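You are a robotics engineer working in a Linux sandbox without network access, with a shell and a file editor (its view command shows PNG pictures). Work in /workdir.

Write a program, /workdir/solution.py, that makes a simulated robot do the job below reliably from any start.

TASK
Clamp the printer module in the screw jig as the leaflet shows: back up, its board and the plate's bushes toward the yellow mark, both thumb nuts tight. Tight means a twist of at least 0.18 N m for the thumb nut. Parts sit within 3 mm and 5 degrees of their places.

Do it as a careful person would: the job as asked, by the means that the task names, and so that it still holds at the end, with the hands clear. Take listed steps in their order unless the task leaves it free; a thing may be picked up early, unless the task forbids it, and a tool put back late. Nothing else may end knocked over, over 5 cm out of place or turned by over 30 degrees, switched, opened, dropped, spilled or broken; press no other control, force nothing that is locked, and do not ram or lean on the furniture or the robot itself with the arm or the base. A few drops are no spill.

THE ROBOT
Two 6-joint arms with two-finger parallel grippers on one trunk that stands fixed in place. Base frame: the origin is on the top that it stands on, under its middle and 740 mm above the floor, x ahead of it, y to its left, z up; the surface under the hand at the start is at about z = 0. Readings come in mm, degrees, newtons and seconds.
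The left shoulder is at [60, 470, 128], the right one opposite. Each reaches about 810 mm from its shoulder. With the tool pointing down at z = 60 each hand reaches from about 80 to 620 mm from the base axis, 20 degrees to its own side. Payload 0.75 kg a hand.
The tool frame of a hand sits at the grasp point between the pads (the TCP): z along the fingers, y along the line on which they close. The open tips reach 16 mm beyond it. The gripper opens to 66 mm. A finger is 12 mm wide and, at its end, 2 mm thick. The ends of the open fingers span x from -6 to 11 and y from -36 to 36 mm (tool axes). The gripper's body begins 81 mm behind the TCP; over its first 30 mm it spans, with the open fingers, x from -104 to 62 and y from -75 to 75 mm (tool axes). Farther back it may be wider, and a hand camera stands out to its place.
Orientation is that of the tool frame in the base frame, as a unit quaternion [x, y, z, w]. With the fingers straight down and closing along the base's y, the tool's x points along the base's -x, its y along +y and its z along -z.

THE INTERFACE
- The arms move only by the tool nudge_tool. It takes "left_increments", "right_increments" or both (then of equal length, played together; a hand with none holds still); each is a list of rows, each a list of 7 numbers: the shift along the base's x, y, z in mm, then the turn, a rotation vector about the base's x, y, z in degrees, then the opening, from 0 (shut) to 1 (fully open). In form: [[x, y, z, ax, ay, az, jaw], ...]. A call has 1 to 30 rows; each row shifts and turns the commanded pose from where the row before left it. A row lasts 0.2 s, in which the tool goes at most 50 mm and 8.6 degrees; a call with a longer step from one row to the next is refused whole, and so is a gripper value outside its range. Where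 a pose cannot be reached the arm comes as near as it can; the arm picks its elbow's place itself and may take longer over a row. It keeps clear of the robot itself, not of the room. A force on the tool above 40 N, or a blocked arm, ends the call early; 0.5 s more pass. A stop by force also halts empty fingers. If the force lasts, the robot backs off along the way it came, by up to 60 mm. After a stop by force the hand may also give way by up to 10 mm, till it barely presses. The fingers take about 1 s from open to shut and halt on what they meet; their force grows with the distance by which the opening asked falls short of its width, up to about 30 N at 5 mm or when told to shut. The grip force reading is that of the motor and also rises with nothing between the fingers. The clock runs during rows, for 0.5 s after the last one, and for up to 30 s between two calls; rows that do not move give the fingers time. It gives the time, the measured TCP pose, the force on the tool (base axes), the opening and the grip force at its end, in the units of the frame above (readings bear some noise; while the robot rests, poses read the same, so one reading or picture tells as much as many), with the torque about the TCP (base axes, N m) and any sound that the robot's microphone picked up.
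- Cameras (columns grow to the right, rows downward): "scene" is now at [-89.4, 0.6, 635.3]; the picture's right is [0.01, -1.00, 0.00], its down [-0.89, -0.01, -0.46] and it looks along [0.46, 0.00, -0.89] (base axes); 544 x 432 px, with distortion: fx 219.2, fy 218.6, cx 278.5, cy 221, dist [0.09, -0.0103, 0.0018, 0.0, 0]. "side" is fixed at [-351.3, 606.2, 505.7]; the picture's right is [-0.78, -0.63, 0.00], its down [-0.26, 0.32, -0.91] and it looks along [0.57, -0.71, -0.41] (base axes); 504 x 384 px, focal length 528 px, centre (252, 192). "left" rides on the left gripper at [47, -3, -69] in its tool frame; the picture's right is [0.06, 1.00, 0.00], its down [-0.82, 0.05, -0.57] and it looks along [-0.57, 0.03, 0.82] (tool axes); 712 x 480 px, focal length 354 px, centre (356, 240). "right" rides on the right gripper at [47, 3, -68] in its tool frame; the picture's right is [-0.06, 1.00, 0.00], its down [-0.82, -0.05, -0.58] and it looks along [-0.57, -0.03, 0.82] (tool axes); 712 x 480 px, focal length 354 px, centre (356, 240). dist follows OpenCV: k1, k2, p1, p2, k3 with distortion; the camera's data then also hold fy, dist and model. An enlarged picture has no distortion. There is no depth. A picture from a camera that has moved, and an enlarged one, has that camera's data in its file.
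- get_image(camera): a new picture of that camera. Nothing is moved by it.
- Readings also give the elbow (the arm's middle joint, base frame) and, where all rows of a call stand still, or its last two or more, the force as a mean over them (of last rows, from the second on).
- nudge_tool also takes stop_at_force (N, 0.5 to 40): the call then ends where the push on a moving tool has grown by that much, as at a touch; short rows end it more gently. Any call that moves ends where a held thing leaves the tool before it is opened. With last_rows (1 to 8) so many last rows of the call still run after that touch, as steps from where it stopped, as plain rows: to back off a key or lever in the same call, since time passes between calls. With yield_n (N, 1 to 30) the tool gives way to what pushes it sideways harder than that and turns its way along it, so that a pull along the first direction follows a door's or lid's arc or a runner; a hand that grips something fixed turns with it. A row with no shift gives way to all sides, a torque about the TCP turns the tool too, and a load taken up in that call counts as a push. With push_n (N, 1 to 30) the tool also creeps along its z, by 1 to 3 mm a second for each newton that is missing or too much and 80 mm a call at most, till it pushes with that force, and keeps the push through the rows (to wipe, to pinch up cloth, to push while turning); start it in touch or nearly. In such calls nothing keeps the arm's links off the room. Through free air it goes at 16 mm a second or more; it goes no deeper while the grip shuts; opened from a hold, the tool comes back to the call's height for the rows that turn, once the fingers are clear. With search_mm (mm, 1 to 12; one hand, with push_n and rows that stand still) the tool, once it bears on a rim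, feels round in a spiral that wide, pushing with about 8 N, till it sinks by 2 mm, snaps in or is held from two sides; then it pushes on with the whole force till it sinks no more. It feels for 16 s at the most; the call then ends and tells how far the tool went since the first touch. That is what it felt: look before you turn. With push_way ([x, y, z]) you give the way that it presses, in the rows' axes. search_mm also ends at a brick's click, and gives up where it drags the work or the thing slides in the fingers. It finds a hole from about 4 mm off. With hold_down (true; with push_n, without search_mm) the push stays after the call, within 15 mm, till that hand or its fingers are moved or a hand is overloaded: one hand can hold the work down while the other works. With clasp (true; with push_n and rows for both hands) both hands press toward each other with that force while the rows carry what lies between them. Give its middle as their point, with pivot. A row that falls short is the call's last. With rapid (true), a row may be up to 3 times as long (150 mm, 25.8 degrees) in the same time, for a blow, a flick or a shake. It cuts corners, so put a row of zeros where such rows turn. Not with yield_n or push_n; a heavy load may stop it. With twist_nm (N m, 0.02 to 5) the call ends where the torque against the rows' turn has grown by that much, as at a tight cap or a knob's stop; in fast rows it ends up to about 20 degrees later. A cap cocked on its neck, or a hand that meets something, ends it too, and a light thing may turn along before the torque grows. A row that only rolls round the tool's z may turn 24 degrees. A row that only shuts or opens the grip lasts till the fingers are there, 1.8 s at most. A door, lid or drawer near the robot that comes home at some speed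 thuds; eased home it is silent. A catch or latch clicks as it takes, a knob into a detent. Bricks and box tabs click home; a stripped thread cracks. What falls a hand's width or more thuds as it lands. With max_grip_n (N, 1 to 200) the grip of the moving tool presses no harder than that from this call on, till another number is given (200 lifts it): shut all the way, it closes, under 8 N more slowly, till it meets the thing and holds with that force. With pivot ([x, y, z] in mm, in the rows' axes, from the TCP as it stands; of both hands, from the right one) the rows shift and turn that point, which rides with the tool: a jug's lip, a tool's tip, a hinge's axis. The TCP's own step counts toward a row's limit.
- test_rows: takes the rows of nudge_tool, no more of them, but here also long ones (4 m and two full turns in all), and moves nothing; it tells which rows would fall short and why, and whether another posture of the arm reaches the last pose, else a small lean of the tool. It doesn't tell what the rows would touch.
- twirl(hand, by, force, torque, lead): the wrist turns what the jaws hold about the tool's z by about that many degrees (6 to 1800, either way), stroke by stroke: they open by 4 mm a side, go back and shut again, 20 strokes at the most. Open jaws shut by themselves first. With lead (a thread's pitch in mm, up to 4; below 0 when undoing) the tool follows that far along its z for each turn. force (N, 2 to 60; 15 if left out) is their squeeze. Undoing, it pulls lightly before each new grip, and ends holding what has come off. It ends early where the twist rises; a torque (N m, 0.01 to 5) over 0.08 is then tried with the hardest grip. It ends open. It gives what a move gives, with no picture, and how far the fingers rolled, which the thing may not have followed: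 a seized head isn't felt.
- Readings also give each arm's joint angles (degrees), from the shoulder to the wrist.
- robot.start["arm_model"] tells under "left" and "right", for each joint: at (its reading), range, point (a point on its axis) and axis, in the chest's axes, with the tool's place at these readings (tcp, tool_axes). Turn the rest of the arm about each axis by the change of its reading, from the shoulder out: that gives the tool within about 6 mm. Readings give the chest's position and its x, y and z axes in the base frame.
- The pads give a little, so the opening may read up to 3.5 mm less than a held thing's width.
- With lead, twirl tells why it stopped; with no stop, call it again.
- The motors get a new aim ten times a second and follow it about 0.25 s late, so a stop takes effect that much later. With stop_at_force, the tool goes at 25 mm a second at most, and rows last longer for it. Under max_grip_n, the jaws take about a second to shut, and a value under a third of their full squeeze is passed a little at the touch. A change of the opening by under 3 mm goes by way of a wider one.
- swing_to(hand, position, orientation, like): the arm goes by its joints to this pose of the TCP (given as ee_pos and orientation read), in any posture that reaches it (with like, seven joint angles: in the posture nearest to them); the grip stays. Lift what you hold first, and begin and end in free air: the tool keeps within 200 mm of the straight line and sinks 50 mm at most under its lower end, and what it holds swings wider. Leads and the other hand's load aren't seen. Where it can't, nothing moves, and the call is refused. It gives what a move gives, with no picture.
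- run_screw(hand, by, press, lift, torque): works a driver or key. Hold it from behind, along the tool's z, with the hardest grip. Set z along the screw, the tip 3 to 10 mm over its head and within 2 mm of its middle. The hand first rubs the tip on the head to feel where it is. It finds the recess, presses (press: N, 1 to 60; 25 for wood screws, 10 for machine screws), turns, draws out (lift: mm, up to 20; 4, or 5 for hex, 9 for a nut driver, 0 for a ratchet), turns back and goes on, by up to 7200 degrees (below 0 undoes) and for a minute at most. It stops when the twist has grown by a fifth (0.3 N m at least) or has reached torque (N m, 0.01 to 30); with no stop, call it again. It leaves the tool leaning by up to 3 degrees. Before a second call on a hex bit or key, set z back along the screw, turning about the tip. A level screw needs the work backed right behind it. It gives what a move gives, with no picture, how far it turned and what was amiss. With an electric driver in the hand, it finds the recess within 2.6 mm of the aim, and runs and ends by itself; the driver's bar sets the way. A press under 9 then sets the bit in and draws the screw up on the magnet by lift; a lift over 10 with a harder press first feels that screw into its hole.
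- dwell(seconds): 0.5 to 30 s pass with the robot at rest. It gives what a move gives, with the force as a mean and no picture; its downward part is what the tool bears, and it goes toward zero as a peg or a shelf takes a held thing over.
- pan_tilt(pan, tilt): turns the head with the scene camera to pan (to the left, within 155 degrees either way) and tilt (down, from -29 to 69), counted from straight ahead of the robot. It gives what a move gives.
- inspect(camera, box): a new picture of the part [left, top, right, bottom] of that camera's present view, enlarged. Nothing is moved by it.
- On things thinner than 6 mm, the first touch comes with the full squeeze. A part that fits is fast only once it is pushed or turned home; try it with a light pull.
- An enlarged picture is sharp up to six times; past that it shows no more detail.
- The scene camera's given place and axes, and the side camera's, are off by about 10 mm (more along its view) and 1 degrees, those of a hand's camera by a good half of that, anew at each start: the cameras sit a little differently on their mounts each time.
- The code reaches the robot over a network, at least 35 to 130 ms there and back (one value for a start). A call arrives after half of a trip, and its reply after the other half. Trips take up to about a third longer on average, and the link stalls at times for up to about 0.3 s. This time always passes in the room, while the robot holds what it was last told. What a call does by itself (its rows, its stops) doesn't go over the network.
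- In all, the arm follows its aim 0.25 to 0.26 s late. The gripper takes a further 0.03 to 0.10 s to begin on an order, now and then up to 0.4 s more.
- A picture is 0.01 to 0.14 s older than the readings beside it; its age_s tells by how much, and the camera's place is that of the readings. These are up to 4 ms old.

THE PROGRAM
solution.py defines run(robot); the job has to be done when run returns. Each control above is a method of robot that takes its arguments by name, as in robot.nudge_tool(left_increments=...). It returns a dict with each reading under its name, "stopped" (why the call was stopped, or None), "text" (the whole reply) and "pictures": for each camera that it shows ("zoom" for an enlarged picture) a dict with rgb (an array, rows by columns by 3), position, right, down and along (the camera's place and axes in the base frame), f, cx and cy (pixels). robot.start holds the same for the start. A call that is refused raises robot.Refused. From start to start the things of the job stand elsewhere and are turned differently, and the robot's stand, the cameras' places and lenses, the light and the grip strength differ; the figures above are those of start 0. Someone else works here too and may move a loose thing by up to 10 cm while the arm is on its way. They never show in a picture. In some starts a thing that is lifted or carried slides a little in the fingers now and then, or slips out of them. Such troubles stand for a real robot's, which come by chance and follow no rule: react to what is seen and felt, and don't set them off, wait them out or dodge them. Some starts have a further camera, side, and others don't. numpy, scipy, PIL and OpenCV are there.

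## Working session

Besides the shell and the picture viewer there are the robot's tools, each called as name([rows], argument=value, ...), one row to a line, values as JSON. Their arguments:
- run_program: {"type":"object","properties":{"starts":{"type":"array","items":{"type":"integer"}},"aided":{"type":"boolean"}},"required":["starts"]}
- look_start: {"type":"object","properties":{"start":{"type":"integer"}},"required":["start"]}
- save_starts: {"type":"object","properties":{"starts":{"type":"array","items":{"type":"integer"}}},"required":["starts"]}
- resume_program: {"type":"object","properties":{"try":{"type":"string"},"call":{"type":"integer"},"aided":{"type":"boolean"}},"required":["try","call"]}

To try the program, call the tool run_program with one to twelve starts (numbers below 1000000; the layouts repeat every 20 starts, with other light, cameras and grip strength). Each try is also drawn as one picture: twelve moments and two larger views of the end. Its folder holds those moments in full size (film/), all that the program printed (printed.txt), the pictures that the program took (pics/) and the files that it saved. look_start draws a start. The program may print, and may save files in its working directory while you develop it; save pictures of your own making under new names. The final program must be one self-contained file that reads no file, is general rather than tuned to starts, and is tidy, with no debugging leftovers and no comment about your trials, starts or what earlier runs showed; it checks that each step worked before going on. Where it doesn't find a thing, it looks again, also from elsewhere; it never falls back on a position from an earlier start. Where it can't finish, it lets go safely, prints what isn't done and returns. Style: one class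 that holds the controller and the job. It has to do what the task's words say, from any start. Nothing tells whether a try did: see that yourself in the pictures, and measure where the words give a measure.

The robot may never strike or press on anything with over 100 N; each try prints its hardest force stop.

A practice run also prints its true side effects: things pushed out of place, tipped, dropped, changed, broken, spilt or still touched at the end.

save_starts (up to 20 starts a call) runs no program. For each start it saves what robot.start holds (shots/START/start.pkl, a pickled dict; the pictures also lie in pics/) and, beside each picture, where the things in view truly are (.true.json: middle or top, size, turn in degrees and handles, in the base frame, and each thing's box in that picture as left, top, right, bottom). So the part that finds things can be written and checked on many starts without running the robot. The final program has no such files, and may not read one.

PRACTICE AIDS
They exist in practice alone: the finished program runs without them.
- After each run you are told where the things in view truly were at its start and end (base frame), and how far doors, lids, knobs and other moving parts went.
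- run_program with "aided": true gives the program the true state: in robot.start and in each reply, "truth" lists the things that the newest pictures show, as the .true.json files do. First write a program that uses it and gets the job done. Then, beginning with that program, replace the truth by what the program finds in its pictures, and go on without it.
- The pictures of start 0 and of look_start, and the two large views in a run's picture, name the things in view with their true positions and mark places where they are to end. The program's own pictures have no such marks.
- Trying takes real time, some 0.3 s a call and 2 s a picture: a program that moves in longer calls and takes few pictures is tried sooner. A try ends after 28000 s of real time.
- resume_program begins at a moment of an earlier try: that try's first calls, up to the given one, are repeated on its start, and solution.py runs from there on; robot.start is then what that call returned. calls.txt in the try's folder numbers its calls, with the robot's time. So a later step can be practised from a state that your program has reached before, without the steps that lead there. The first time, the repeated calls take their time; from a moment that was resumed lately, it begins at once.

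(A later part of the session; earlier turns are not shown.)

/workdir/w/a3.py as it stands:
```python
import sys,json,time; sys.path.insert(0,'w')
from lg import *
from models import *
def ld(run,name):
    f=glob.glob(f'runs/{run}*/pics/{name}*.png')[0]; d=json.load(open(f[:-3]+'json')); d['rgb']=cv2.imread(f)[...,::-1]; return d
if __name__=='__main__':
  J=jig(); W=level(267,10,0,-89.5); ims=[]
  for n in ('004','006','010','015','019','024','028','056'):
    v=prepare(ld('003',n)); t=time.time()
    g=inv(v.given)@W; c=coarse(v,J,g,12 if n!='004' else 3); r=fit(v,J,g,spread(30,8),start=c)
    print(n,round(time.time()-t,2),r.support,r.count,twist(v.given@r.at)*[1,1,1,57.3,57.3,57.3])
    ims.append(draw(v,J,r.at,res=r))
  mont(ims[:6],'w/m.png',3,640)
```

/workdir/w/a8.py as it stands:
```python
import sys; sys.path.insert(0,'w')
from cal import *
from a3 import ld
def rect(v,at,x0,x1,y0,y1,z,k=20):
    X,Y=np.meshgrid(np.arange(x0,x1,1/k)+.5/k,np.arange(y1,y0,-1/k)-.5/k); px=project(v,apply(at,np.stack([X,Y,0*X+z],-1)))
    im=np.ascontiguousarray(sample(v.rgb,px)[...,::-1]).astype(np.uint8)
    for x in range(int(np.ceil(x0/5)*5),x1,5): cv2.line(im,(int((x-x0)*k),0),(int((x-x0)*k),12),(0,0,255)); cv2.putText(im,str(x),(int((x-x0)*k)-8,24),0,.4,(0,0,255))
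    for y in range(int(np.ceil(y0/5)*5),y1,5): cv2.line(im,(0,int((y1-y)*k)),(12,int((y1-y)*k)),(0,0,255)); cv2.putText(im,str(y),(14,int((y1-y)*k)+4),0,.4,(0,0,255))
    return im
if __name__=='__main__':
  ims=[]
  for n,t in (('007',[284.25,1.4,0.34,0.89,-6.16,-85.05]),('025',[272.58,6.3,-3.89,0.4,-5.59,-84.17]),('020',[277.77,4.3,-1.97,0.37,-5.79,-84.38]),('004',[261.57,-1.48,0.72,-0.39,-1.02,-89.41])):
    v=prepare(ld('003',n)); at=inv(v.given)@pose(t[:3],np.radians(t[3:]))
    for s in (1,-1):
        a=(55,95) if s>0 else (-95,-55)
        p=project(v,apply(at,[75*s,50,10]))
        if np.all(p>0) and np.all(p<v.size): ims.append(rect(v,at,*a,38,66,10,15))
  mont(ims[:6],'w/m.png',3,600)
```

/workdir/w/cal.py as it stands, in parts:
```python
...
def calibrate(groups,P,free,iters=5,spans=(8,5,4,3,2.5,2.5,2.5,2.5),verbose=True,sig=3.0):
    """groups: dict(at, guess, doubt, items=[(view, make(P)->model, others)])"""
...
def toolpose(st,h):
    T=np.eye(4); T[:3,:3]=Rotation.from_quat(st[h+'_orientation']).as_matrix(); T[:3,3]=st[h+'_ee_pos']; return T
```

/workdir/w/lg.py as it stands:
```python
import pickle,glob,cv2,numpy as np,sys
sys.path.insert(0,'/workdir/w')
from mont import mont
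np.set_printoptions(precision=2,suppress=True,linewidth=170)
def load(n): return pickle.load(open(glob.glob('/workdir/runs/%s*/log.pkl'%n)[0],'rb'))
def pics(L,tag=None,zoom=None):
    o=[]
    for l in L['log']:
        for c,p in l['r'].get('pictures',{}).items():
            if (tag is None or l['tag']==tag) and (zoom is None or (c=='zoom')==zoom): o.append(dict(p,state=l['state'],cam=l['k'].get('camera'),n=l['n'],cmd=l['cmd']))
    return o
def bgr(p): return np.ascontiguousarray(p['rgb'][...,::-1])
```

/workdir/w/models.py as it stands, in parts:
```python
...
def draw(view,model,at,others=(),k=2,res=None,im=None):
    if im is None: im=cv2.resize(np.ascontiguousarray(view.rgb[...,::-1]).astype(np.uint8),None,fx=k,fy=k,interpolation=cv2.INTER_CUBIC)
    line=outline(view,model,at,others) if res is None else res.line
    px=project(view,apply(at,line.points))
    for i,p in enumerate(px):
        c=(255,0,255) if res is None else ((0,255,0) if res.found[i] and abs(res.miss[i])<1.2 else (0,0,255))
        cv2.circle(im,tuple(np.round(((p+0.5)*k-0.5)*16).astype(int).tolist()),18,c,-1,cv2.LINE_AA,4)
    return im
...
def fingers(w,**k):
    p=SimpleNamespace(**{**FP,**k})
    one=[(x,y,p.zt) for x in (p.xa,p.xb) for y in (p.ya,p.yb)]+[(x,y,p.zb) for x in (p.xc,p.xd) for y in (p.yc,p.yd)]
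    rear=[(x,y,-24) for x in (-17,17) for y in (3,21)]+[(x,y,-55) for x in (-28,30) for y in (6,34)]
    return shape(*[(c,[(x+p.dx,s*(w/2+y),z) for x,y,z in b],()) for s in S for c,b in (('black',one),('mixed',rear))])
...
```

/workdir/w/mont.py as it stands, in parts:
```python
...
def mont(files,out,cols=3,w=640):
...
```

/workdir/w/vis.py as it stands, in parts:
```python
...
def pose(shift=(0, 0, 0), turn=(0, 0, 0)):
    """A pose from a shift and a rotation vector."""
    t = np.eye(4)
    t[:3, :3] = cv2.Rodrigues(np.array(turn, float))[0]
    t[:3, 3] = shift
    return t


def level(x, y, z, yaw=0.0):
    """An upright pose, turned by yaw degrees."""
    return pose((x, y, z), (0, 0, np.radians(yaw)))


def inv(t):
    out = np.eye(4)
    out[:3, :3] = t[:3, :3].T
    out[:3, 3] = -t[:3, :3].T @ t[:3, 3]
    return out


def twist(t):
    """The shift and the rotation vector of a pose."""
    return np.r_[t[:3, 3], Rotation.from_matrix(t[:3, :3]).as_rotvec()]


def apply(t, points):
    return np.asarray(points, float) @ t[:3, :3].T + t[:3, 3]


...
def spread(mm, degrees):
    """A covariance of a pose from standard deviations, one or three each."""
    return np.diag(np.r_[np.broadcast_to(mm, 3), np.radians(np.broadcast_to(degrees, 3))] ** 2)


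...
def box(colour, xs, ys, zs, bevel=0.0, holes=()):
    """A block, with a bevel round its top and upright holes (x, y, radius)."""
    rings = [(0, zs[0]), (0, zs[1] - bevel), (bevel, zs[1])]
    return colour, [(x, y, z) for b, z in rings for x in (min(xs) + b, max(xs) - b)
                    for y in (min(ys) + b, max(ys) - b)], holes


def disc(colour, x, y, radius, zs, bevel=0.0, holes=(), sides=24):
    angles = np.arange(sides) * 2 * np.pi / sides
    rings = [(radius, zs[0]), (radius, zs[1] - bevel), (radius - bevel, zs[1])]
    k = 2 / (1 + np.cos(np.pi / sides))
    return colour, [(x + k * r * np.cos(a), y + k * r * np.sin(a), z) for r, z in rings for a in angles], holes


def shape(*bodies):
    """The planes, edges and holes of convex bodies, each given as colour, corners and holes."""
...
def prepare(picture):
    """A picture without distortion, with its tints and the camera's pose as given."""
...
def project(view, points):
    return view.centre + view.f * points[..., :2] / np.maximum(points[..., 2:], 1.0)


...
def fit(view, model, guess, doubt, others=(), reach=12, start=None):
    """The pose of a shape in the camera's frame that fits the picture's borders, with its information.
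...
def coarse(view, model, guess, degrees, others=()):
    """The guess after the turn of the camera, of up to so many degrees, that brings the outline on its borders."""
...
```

View /workdir/w/m.png

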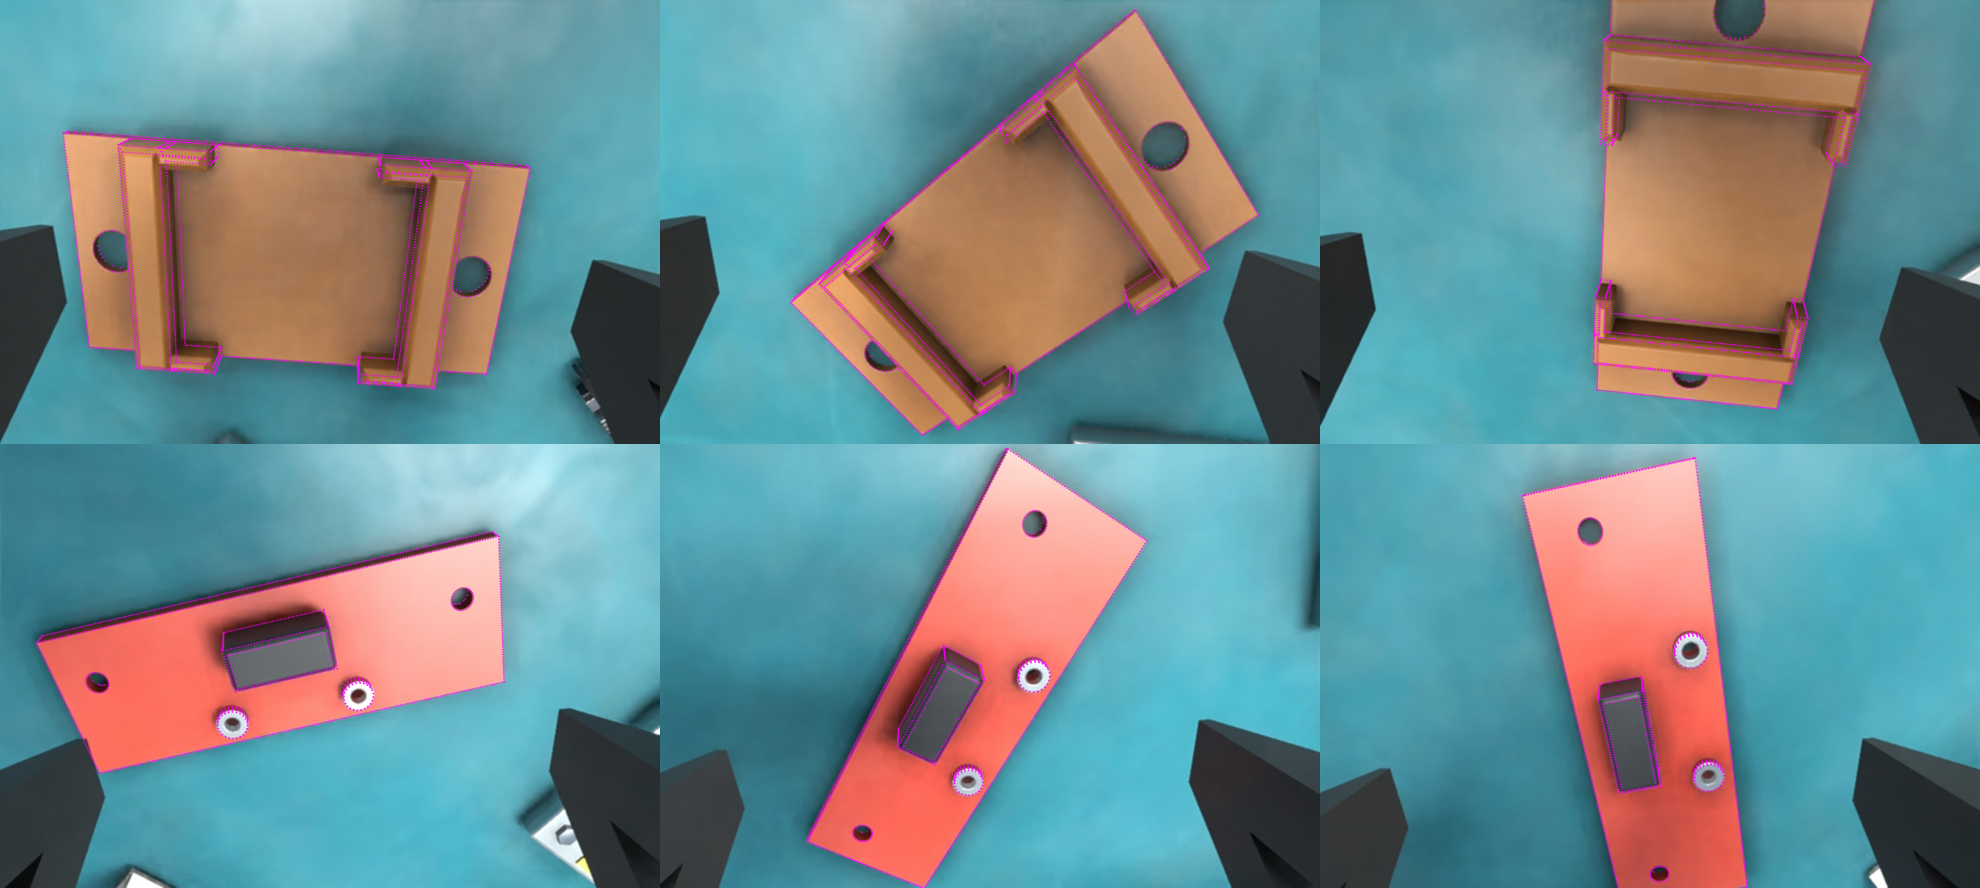

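```bash
cd /workdir; sed -i 's/^NP=dict(.*/NP=dict(t=4.5,hr=6.9,w0=37.5,w1=49.8,h=20.3,bev=1.7,t0=24,ty=31.2,wy=34.85,hx=58,hy=0,ox=0)/; s/^PP=dict(.*/PP=dict(t=6.1,hr=3.5,y0=-16,y1=31,hx=15.6,hy=6.6,hh=22,hb=1.2,bx=21,by=22.55,br=4.85,bh=10,wx=70)/' w/models.py; cat > w/b3.py <<'EOF'
import sys; sys.path.insert(0,'w')
from cal import *
from scipy.optimize import least_squares
L=load('004'); Z=pics(L,'printer module',True)
obs={0:((0,0),[(146,316),(332,333),(190,325),(292,327),(159,373),(134,245),(136,186),(355,266),(360,209)]),
1:((640,0),[(973,376),(1096,252),(1000,355),(1062,281),(1018,409),(885,348),(837,316),(1015,203),(962,165)]),
2:((1280,0),[(1747,294),(1721,121),(1744,263),(1720,167),(1795,293),(1646,334),(1591,341),(1602,157),(1540,167)]),
3:((0,431),[(498,553),(292,490),(450,542),(336,514),(505,519),(461,671),(441,714),(253,613),(238,664)]),
7:((640,431),[(730,589),(862,735),(761,634),(840,706),(697,648),(813,539),(871,500),(953,707),(1004,679)]),
8:((1280,431),[(1528,436),(1448,621),(1504,488),(1470,590),None,(1648,502),(1710,528),(1546,687),(1604,705)]),
9:((0,862),[(155,1146),(346,1168),(201,1155),(306,1158),(168,1203),(146,1037),(147,964),(374,1065),(383,995)])}
V={i:prepare(Z[i]) for i in obs}; M=pickle.load(open('w/M0.pkl','rb'))['left']
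p=pics(L,'printer module',False)[0]; g=inv(prepare(p).given)@toolpose(p['state'],'left'); dM=g@inv(M)
X0=np.array([[21,22.5,28],[-21,22.5,28],[11,22,30],[-11,22,29],[15,31,30],[22,0,31],[22,-10,30],[-22,0,31],[-22,-10,30]],float)
def cams(x): return {i:inv(V[i].given@dM)@level(300,241,0,-93)@pose(x[27:30],x[30:33])@pose(x[33+6*k:36+6*k],x[36+6*k:39+6*k]) for k,i in enumerate(obs)}
def res(x):
    X=x[:27].reshape(9,3); r=[]; C=cams(x)
    for i,(o,pts) in obs.items():
        px=project(V[i],apply(C[i],X))
        for a,b in zip(px,pts):
            if b: r+=list(a-((np.array(b)-o+.5)*712/640-.5))
    return np.r_[r,(X[0]-X0[0])*10,(X[1]-X0[1])*10,(X[5,2]-X[6,2]-1)*0.01,(x[33:].reshape(-1,6)/[1,1,1,.01,.01,.01]).ravel(),x[30:32]/0.05]
s=least_squares(res,np.r_[X0.ravel(),np.zeros(6+42)],loss='soft_l1'); print(s.x[:27].reshape(9,3),np.abs(s.fun[:120]).mean(),s.x[27:30],np.degrees(s.x[30:33]))
C=cams(s.x); pickle.dump(C,open('w/C.pkl','wb'))
from a8 import rect
v=prepare(p); F=fingers(p['state']['left_grip_width']); r=fit(v,F,g,spread(3,0.35),reach=24,start=coarse(v,F,g,5)); print(p['state']['left_grip_width'])
mont([rect(V[0],C[0],-42,42,-38,42,28,9),rect(V[3],C[3],-42,42,-38,42,28,9),draw(v,F,r.at,res=r)[160:,]],'w/m.png',3,700)
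EOF
python3 w/b3.py
```

```text
[[ 21.62  22.5   28.  ]
 [-21.56  22.5   28.  ]
 [ 11.38  22.69  30.25]
 [-12.07  20.93  29.21]
 [ 17.66  32.29  36.44]
 [ 22.93  -1.49  35.37]
 [ 23.05 -14.36  33.94]
 [-22.74  -1.69  35.53]
 [-22.49 -14.68  34.54]] 0.5456507582039898 [12.8   6.06 -0.84] [ 0.01 -1.21 -0.86]
66.1
```

View /workdir/w/m.png

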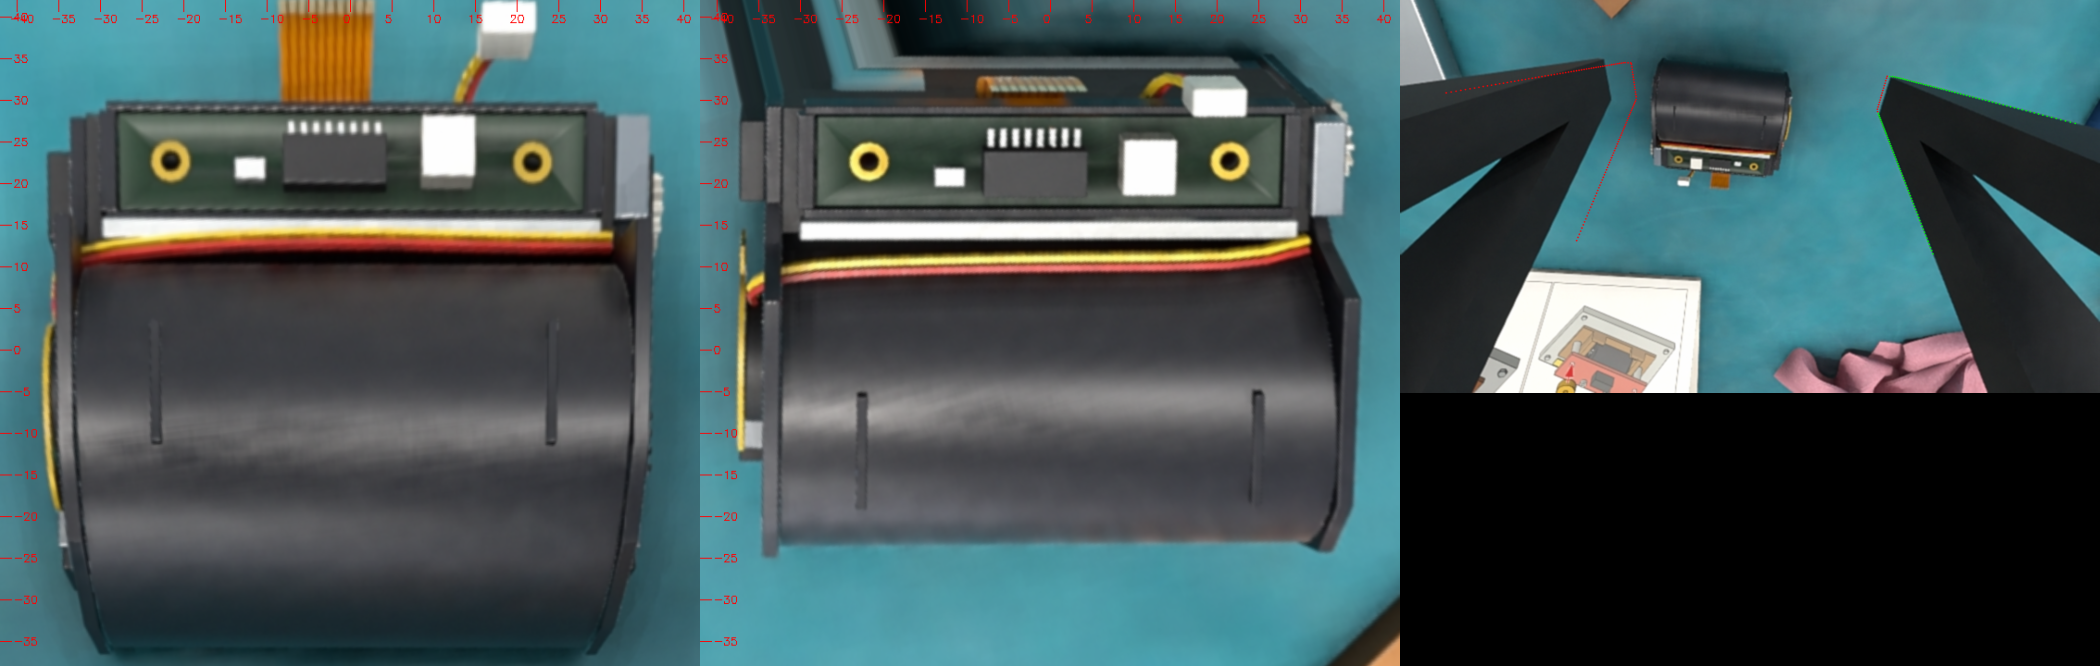

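```bash
cd /workdir; cat >> w/models.py <<'EOF'
MP=dict(rx=21,ry=22.5,rz=25,rr=2.2,yc=-5,zc=9,R=22,xa=-29.5,xb=30.5,pt=2,hy1=29,hx=28,cx0=8,cx1=14.2,cy0=19.3,cy1=25.6,cz=27.3,sx0=-13.3,sx1=-10,sy0=19.7,sy1=22,sz=26.2,
  ay=-29,az=14,by=-24,bz=25,cy=-14,cz2=32,dy=8,dz=32,ey=14,ez=25,wy0=13.8,wy1=15.8,wx=28.7,wz=25.5)
def module(**k):
    p=SimpleNamespace(**{**MP,**k})
    arc=[(p.yc+p.R*np.cos(a),p.zc+p.R*np.sin(a)) for a in np.radians(np.arange(50,201,10))]
    cheek=[(p.ay,0),(p.ay,p.az),(p.by,p.bz),(p.cy,p.cz2),(p.dy,p.dz),(p.ey,p.ez),(p.ey,0)]
    return shape(('black',[(x,y,z) for x in (p.xa,p.xb) for y,z in arc+[(10,1)]],()),
        *[('black',[(x,y,z) for x in xs for y,z in cheek],()) for xs in ((p.xa-p.pt,p.xa),(p.xb,p.xb+p.pt))],
        box('black',(-p.hx,p.hx),(16,p.hy1),(p.rz-5,p.rz-0.2)),
        *[disc('yellow',p.rx*s,p.ry,p.rr,(p.rz-0.1,p.rz),sides=16) for s in S],
        box('white',(p.cx0,p.cx1),(p.cy0,p.cy1),(p.cz-0.2,p.cz)),box('white',(p.sx0,p.sx1),(p.sy0,p.sy1),(p.sz-0.2,p.sz)),
        box('mixed',(-36.5,p.xa-p.pt-0.5),(-21,14),(0,26)),box('mixed',(p.xb+p.pt+0.5,36.5),(-24,14),(0,20)),
        box('mixed',(-36,36),(8,16),(0,27)),box('mixed',(-35.5,35.5),(16,31),(0,19)),*[box('mixed',(28.5*s,35.5*s),(16,28),(0,26)) for s in S],
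        box('mixed',(-9,4),(29,34),(15,34)),box('mixed',(11,22),(29,35),(15,35)))
EOF
cat > w/b4.py <<'EOF'
import sys; sys.path.insert(0,'w')
from cal import *
L=load('004'); Z=pics(L,'printer module',True); N=pics(L,'printer module',False); C=pickle.load(open('w/C.pkl','rb')); F=fingers(66.1)
v=prepare(N[0]); g=inv(v.given)@toolpose(N[0]['state'],'left')
rs=[fit(v,F,g,spread(3.5,0.35),reach=24,start=coarse(v,F,pose((0,0,d))@g,6)) for d in (-8,0,8)]; print([r.support for r in rs]); r=max(rs,key=lambda r:r.support); ML=r.at;print(twist(inv(g)@r.at)*[1,1,1,57.3,57.3,57.3])
M=pickle.load(open('w/M0.pkl','rb')); M['left']=ML; pickle.dump(M,open('w/M0.pkl','wb'))
groups=[]
for i,c in C.items():
    c=c.copy(); k=42/43.2; c[:3,3]=apply(c,[0,22.5,28])*k-c[:3,:3]@[0,22.5,25]
    groups.append(dict(at=c,guess=c,doubt=spread(2,0.3),items=[(prepare(Z[i]),module,[(F,ML)])]))
Q=calibrate(groups,MP,['rr','yc','zc','R','xa','xb','hy1','cx0','cx1','cy0','cy1','cz','sx0','sx1','sy0','sy1','sz','ay','az','by','bz','cy','cz2','dy','dz'],iters=7,sig=1.0,spans=(10,8,6,4,3,2.5),verbose=False)
print({k:round(float(v),1) for k,v in Q.items()})
m=module(**Q); ims=[]
for G in groups[:4]+groups[5:]:
    v,_,o=G['items'][0]; r=fit(v,m,G['at'],spread(.001,.001),o,reach=3); ims.append(draw(v,m,G['at'],o,res=r)); print(r.support,twist(inv(G['guess'])@G['at'])*[1,1,1,57.3,57.3,57.3])
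mont(ims,'w/m.png',3,660)
EOF
python3 w/b4.py
```

```text
[np.float64(0.7104377104377104), np.float64(0.43333333333333335), np.float64(0.6272401433691757)]
[ 8.68 -1.98 -5.49  0.05 -0.24  0.43]
{'rx': 21.0, 'ry': 22.5, 'rz': 25.0, 'rr': 2.2, 'yc': -4.8, 'zc': 11.1, 'R': 22.0, 'xa': -30.4, 'xb': 30.9, 'pt': 2.0, 'hy1': 29.4, 'hx': 28.0, 'cx0': 8.1, 'cx1': 14.0, 'cy0': 19.3, 'cy1': 25.9, 'cz': 27.4, 'sx0': -13.4, 'sx1': -10.0, 'sy0': 20.0, 'sy1': 22.1, 'sz': 26.0, 'ay': -27.4, 'az': 15.0, 'by': -22.7, 'bz': 25.4, 'cy': -12.9, 'cz2': 32.2, 'dy': 7.9, 'dz': 30.5, 'ey': 14.0, 'ez': 25.0, 'wy0': 13.8, 'wy1': 15.8, 'wx': 28.7, 'wz': 25.5}
0.5454545454545454 [ 0.06 -0.48  0.92  0.29  0.04 -0.18]
0.5543859649122806 [-0.66 -0.69  1.4  -0.17  0.23  0.03]
0.7868217054263565 [-0.65 -0.15  1.05 -0.27  0.35  0.07]
0.8408163265306122 [-0.37  0.37  0.54  0.13  0.55 -0.02]
0.863013698630137 [0.23 0.14 0.41 0.22 0.39 0.2 ]
0.5284552845528455 [ 0.08  0.02 -0.07 -0.01 -0.04  0.05]
```

View /workdir/w/m.png

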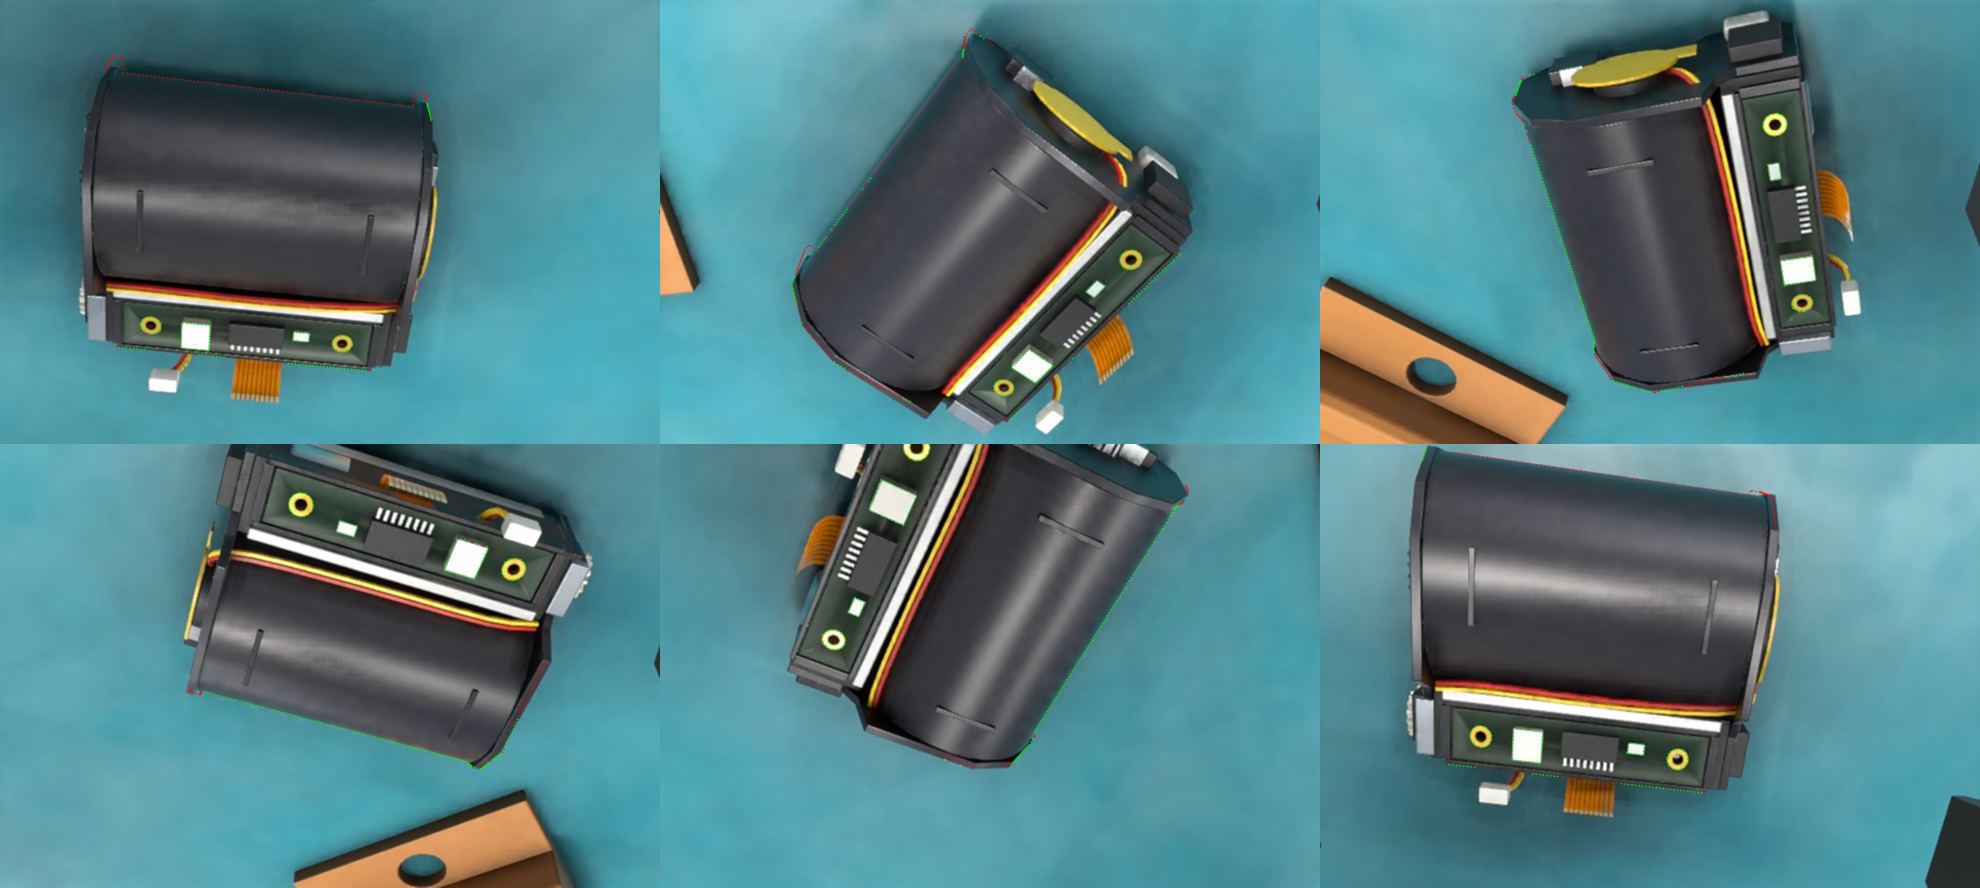

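```bash
cd /workdir; ls; ls w; cat w/vis.py
```

```text
pics
runs
shots
solution.py
start0
w
C.pkl
M0.pkl
a.png
a1.py
a2.py
a3.py
a4.py
a5.py
a6.pkl
a6.py
a7.py
a8.py
a9.py
b.png
b1.py
b2.py
b3.py
b4.py
cal.py
kin.py
lg.py
m.png
m1.png
models.py
mont.py
plot.py
vis.py
xbase.py
from types import SimpleNamespace

import cv2
import numpy as np
from scipy.spatial import ConvexHull
from scipy.spatial.transform import Rotation


# ---------------------------------------------------------------- poses (4 x 4, mm and radians)

def pose(shift=(0, 0, 0), turn=(0, 0, 0)):
    """A pose from a shift and a rotation vector."""
    t = np.eye(4)
    t[:3, :3] = cv2.Rodrigues(np.array(turn, float))[0]
    t[:3, 3] = shift
    return t


def level(x, y, z, yaw=0.0):
    """An upright pose, turned by yaw degrees."""
    return pose((x, y, z), (0, 0, np.radians(yaw)))


def inv(t):
    out = np.eye(4)
    out[:3, :3] = t[:3, :3].T
    out[:3, 3] = -t[:3, :3].T @ t[:3, 3]
    return out


def twist(t):
    """The shift and the rotation vector of a pose."""
    return np.r_[t[:3, 3], Rotation.from_matrix(t[:3, :3]).as_rotvec()]


def apply(t, points):
    return np.asarray(points, float) @ t[:3, :3].T + t[:3, 3]


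def adjoint(t):
    """Carries a small motion from the frame t into the frame that t is given in."""
    out = np.zeros((6, 6))
    out[:3, :3] = out[3:, 3:] = t[:3, :3]
    out[:3, 3:] = np.cross(t[:3, 3], t[:3, :3].T).T
    return out


def spread(mm, degrees):
    """A covariance of a pose from standard deviations, one or three each."""
    return np.diag(np.r_[np.broadcast_to(mm, 3), np.radians(np.broadcast_to(degrees, 3))] ** 2)


# ---------------------------------------------------------------- shapes, made of convex bodies

COLOURS = {"mat": (55, 130, 140), "steel": (185, 190, 195), "brown": (165, 112, 68), "red": (200, 65, 58),
           "yellow": (215, 185, 45), "black": (42, 44, 48), "white": (230, 232, 232), "green": (45, 62, 48),
           "grey": (105, 110, 114), "mixed": (0, 0, 0)}
MAT, MIXED = 0, len(COLOURS) - 1


def tint(rgb):
    """Colour as warmth, greenness and lightness, which change little with the light."""
    rgb = np.asarray(rgb, np.float32)
    r, g, b = rgb[..., 0], rgb[..., 1], rgb[..., 2]
    total = r + g + b + 45
    return np.stack([(r - b) / total, (g - (r + b) / 2) / total, 0.22 * np.log(total)], -1)


TINTS = tint(list(COLOURS.values()))


def box(colour, xs, ys, zs, bevel=0.0, holes=()):
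    """A block, with a bevel round its top and upright holes (x, y, radius)."""
    rings = [(0, zs[0]), (0, zs[1] - bevel), (bevel, zs[1])]
    return colour, [(x, y, z) for b, z in rings for x in (min(xs) + b, max(xs) - b)
                    for y in (min(ys) + b, max(ys) - b)], holes


def disc(colour, x, y, radius, zs, bevel=0.0, holes=(), sides=24):
    angles = np.arange(sides) * 2 * np.pi / sides
    rings = [(radius, zs[0]), (radius, zs[1] - bevel), (radius - bevel, zs[1])]
    k = 2 / (1 + np.cos(np.pi / sides))
    return colour, [(x + k * r * np.cos(a), y + k * r * np.sin(a), z) for r, z in rings for a in angles], holes


def shape(*bodies):
    """The planes, edges and holes of convex bodies, each given as colour, corners and holes."""
    planes, first, edges, rims, holes = [], [], [], [], []
    for n, (_, corners, bores) in enumerate(bodies):
        hull = ConvexHull(np.unique(np.round(corners, 6), axis=0))
        faces = hull.equations
        first.append(len(planes))
        planes += list(faces[np.unique(faces.round(3), axis=0, return_index=True)[1]])
        for i, (triangle, beside) in enumerate(zip(hull.simplices, hull.neighbors)):
            for k, j in enumerate(beside):
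                if i < j and faces[i, :3] @ faces[j, :3] < 0.99999:
                    edges.append(np.r_[hull.points[np.delete(triangle, k)].ravel(), faces[i, :3], faces[j, :3], n])
        for x, y, radius in bores:
            holes.append((n, x, y, radius))
            for z in (hull.min_bound[2], hull.max_bound[2]):
                for a in np.arange(32) * np.pi / 16:
                    c, s = np.cos(a), np.sin(a)
                    rims.append((x + radius * c, y + radius * s, z, -s, c, 0, n, radius * np.pi / 16))
    return SimpleNamespace(planes=np.array(planes), first=np.array(first), edges=np.array(edges),
                           rims=np.reshape(rims, (-1, 8)), holes=holes,
                           colours=np.array([list(COLOURS).index(b[0]) for b in bodies]),
                           corners=np.vstack([b[1] for b in bodies]))


def cast(model, at, rays):
    """Depth and colour of what rays from the camera meet first on a shape that is at this pose."""
    eye, rays = inv(at)[:3, 3], (rays @ at[:3, :3]).astype(np.float32)
    slope = rays @ model.planes[:, :3].T.astype(np.float32)
    slope[np.abs(slope) < 1e-9] = 1e-9
    reach = -(model.planes[:, :3] @ eye + model.planes[:, 3]).astype(np.float32) / slope
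    enter = np.maximum.reduceat(np.where(slope < 0, reach, -1e6), model.first, 1)
    leave = np.minimum.reduceat(np.where(slope > 0, reach, 1e6), model.first, 1)
    hit = (enter < leave) & (enter > 0)
    for n, x, y, radius in model.holes:
        within = [np.hypot(*(eye[:2] - (x, y) + rays[:, :2] * t[:, n, None]).T) < radius for t in (enter, leave)]
        hit[:, n] &= ~(within[0] & within[1])
    depth = np.where(hit, enter, np.inf)
    return depth.min(1), model.colours[depth.argmin(1)]


# ---------------------------------------------------------------- pictures

def prepare(picture):
    """A picture without distortion, with its tints and the camera's pose as given."""
    rgb, f, centre = np.asarray(picture["rgb"]), picture["f"], np.array([picture["cx"], picture["cy"]], float)
    if picture.get("dist") is not None:
        lens = np.array([[f, 0, centre[0] - 0.5], [0, picture.get("fy", f), centre[1] - 0.5], [0, 0, 1]])
        ideal = lens.copy()
        ideal[1, 1] = f
        rgb = cv2.undistort(rgb, lens, np.array(picture["dist"], float), None, ideal)
    given = np.eye(4)
    given[:3, :3] = Rotation.from_matrix(np.c_[picture["right"], picture["down"], picture["along"]]).as_matrix()
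    given[:3, 3] = picture["position"]
    smooth = cv2.GaussianBlur(rgb.astype(np.float32), (0, 0), 0.6)
    return SimpleNamespace(rgb=smooth, tints=tint(smooth), f=f, centre=centre - 0.5, given=given,
                           size=np.array(rgb.shape[1::-1]))


def project(view, points):
    return view.centre + view.f * points[..., :2] / np.maximum(points[..., 2:], 1.0)


def rays_of(view, pixels):
    return np.c_[(pixels - view.centre) / view.f, np.ones(len(pixels))]


def sample(image, pixels):
    pixels = pixels.astype(np.float32)
    return cv2.remap(image, pixels[..., 0], pixels[..., 1], cv2.INTER_LINEAR, borderMode=cv2.BORDER_REPLICATE)


def outline(view, model, at, others=(), step=4.0):
    """Points of a shape, in its own frame, where the view must show a border between two colours."""
    eye = inv(at)[:3, 3]
    e = model.edges
    e = e[np.sum((e[:, :3] - eye) * e[:, 6:9], 1) * np.sum((e[:, :3] - eye) * e[:, 9:12], 1) < 0]
    run = e[:, 3:6] - e[:, :3]
    length = np.linalg.norm(run, axis=1)
    pitch = step * max(apply(at, model.corners)[:, 2].mean(), 40) / view.f
    marks = np.arange(pitch / 2, length.sum(), pitch)
    k = np.searchsorted(np.cumsum(length), marks)
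    rims = model.rims[::max(1, int(pitch / model.rims[0, 7]))] if len(model.rims) else model.rims
    points = np.r_[e[k, 3:6] - run[k] * ((np.cumsum(length)[k] - marks) / length[k])[:, None], rims[:, :3]]
    along = np.r_[run[k] / length[k, None], rims[:, 3:6]]
    own = model.colours[np.r_[e[k, 12], rims[:, 6]].astype(int)]

    seen = apply(at, points)
    pixels = project(view, seen)
    keep = (seen[:, 2] > 15) & np.all((pixels > 4) & (pixels < view.size - 5), 1) & (own != MIXED)
    points, along, own, seen, pixels = points[keep], along[keep], own[keep], seen[keep], pixels[keep]
    normals = (project(view, apply(at, points + 0.05 * along)) - pixels)[:, ::-1] * (1, -1)
    normals /= np.linalg.norm(normals, axis=1)[:, None] + 1e-12

    rays = rays_of(view, (pixels[:, None] + normals[:, None] * np.c_[[-2.5, -0.4, 0.4, 2.5]]).reshape(-1, 2))
    depth, colour = cast(model, at, rays)
    mine = np.isfinite(depth)
    for other, there in others:
        d, c = cast(other, there, rays)
        mine &= d >= depth
        colour, depth = np.where(d < depth, c, colour), np.minimum(d, depth)
    colour = np.where(np.isfinite(depth), colour, MAT).reshape(-1, 4)
    depth, mine = depth.reshape(-1, 4), mine.reshape(-1, 4)
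    flip = colour[:, 1] != own
    for table in (colour, depth, mine):
        table[flip] = table[flip, ::-1]
    normals[flip] *= -1
    keep = ((colour[:, 0] == own) & (colour[:, 1] == own) & mine[:, 1] & (colour[:, 2] == colour[:, 3])
            & (colour[:, 2] != own) & (colour[:, 2] != MIXED) & (depth[:, 2] > seen[:, 2] - 2)
            & (depth[:, 1] > seen[:, 2] - 8))
    change = TINTS[colour[keep, 2]] - TINTS[own[keep]]
    return SimpleNamespace(points=points[keep], normals=normals[keep], inside=own[keep], outside=colour[keep, 2],
                           change=change / np.sum(change ** 2, 1)[:, None])


def borders(view, line, at, reach):
    """Where the picture shows each point's border, within reach pixels, and whether it shows one."""
    pixels = project(view, apply(at, line.points))
    half = int(2 * reach) + 8
    offsets = np.arange(-half, half + 1) / 2
    spots = pixels[:, None] + line.normals[:, None] * offsets[:, None]
    sideways = line.normals[:, None, ::-1] * (1, -1)
    rgb = sum(sample(view.rgb, spots + k * sideways) for k in (-1, 0, 1)) / 3
    profile = np.sum(tint(rgb) * line.change[:, None], 2)
    rise = profile[:, 8:] - profile[:, :-8]
    sharp = np.linalg.norm(rgb[:, 2:] - rgb[:, :-2], axis=2)
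    before, peak, after = sharp[:, 2:-4], sharp[:, 3:-3], sharp[:, 4:-2]
    offsets = offsets[4:-4]
    score = np.clip(rise, 0, 0.7) * np.sqrt(peak) * np.exp(-0.5 * (offsets / reach) ** 2)
    score *= (peak >= before) & (peak > after) & (rise > 0.15) & (peak > 4)
    rows, best = np.arange(len(pixels)), score.argmax(1)
    a, b, c = before[rows, best], peak[rows, best], after[rows, best]
    shift = offsets[best] + 0.25 * (a - c) / np.minimum(a - 2 * b + c, -1e-6)
    found = score[rows, best] > 0
    return pixels + line.normals * np.where(found, shift, 0)[:, None], found


def fit(view, model, guess, doubt, others=(), reach=12, start=None):
    """The pose of a shape in the camera's frame that fits the picture's borders, with its information.

    doubt is the covariance of guess in the shape's frame; others are shapes and poses that may hide it."""
    at, prior = guess if start is None else start, np.linalg.inv(doubt)
    result = SimpleNamespace(at=at, info=np.zeros((6, 6)), support=0.0, count=0)
    for span in [r for r in (24, 12, 6) if r <= reach] + [4, 2.5]:
        line = outline(view, model, at, others, step=6.0 if span > 4 else 4.0)
        if len(line.points) < 8:
            return result
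        target, found = borders(view, line, at, span)
        for scale in (span / 2, span / 3, span / 5, span / 6):
            seen = apply(at, line.points)
            miss = np.sum((target - project(view, seen)) * line.normals, 1)
            pull = np.c_[line.normals, -np.sum(line.normals * seen[:, :2], 1) / seen[:, 2]]
            pull = pull * (view.f / seen[:, 2:]) @ at[:3, :3]
            slope = np.c_[pull, np.cross(line.points, pull)]
            weight = found / (1 + (miss / scale) ** 2) ** 2 / (3 * scale) ** 2
            info = slope.T * weight @ slope
            step = np.linalg.solve(info + prior, slope.T @ (weight * miss) - prior @ twist(inv(guess) @ at))
            at = at @ pose(step[:3], step[3:])
    good = found & (np.abs(miss) < 1.2)
    return SimpleNamespace(at=at, info=info, support=good.mean(), count=int(good.sum()), line=line, miss=miss,
                           found=found)


def coarse(view, model, guess, degrees, others=()):
    """The guess after the turn of the camera, of up to so many degrees, that brings the outline on its borders."""
    line = outline(view, model, guess, others, step=12.0)
    if len(line.points) < 8:
        return guess
    seen = apply(guess, line.points)
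    gap = max(3.0, view.f * np.radians(degrees) / 12)
    blurred = cv2.GaussianBlur(view.tints, (0, 0), gap / 2)
    axis = np.linspace(-1, 1, 21) * np.radians(degrees)
    middle = seen.mean(0) / np.linalg.norm(seen.mean(0))
    turns = np.array([(a, b, 0) + c * middle for a in axis for b in axis for c in axis[4:17:3]])
    pixels = project(view, seen @ Rotation.from_rotvec(turns).as_matrix().transpose(0, 2, 1))
    rise = sample(blurred, pixels + gap * line.normals) - sample(blurred, pixels - gap * line.normals)
    score = np.clip(np.sum(rise * line.change, 2), -0.3, 0.8).mean(1)
    return pose(turn=turns[score.argmax()]) @ guess
```

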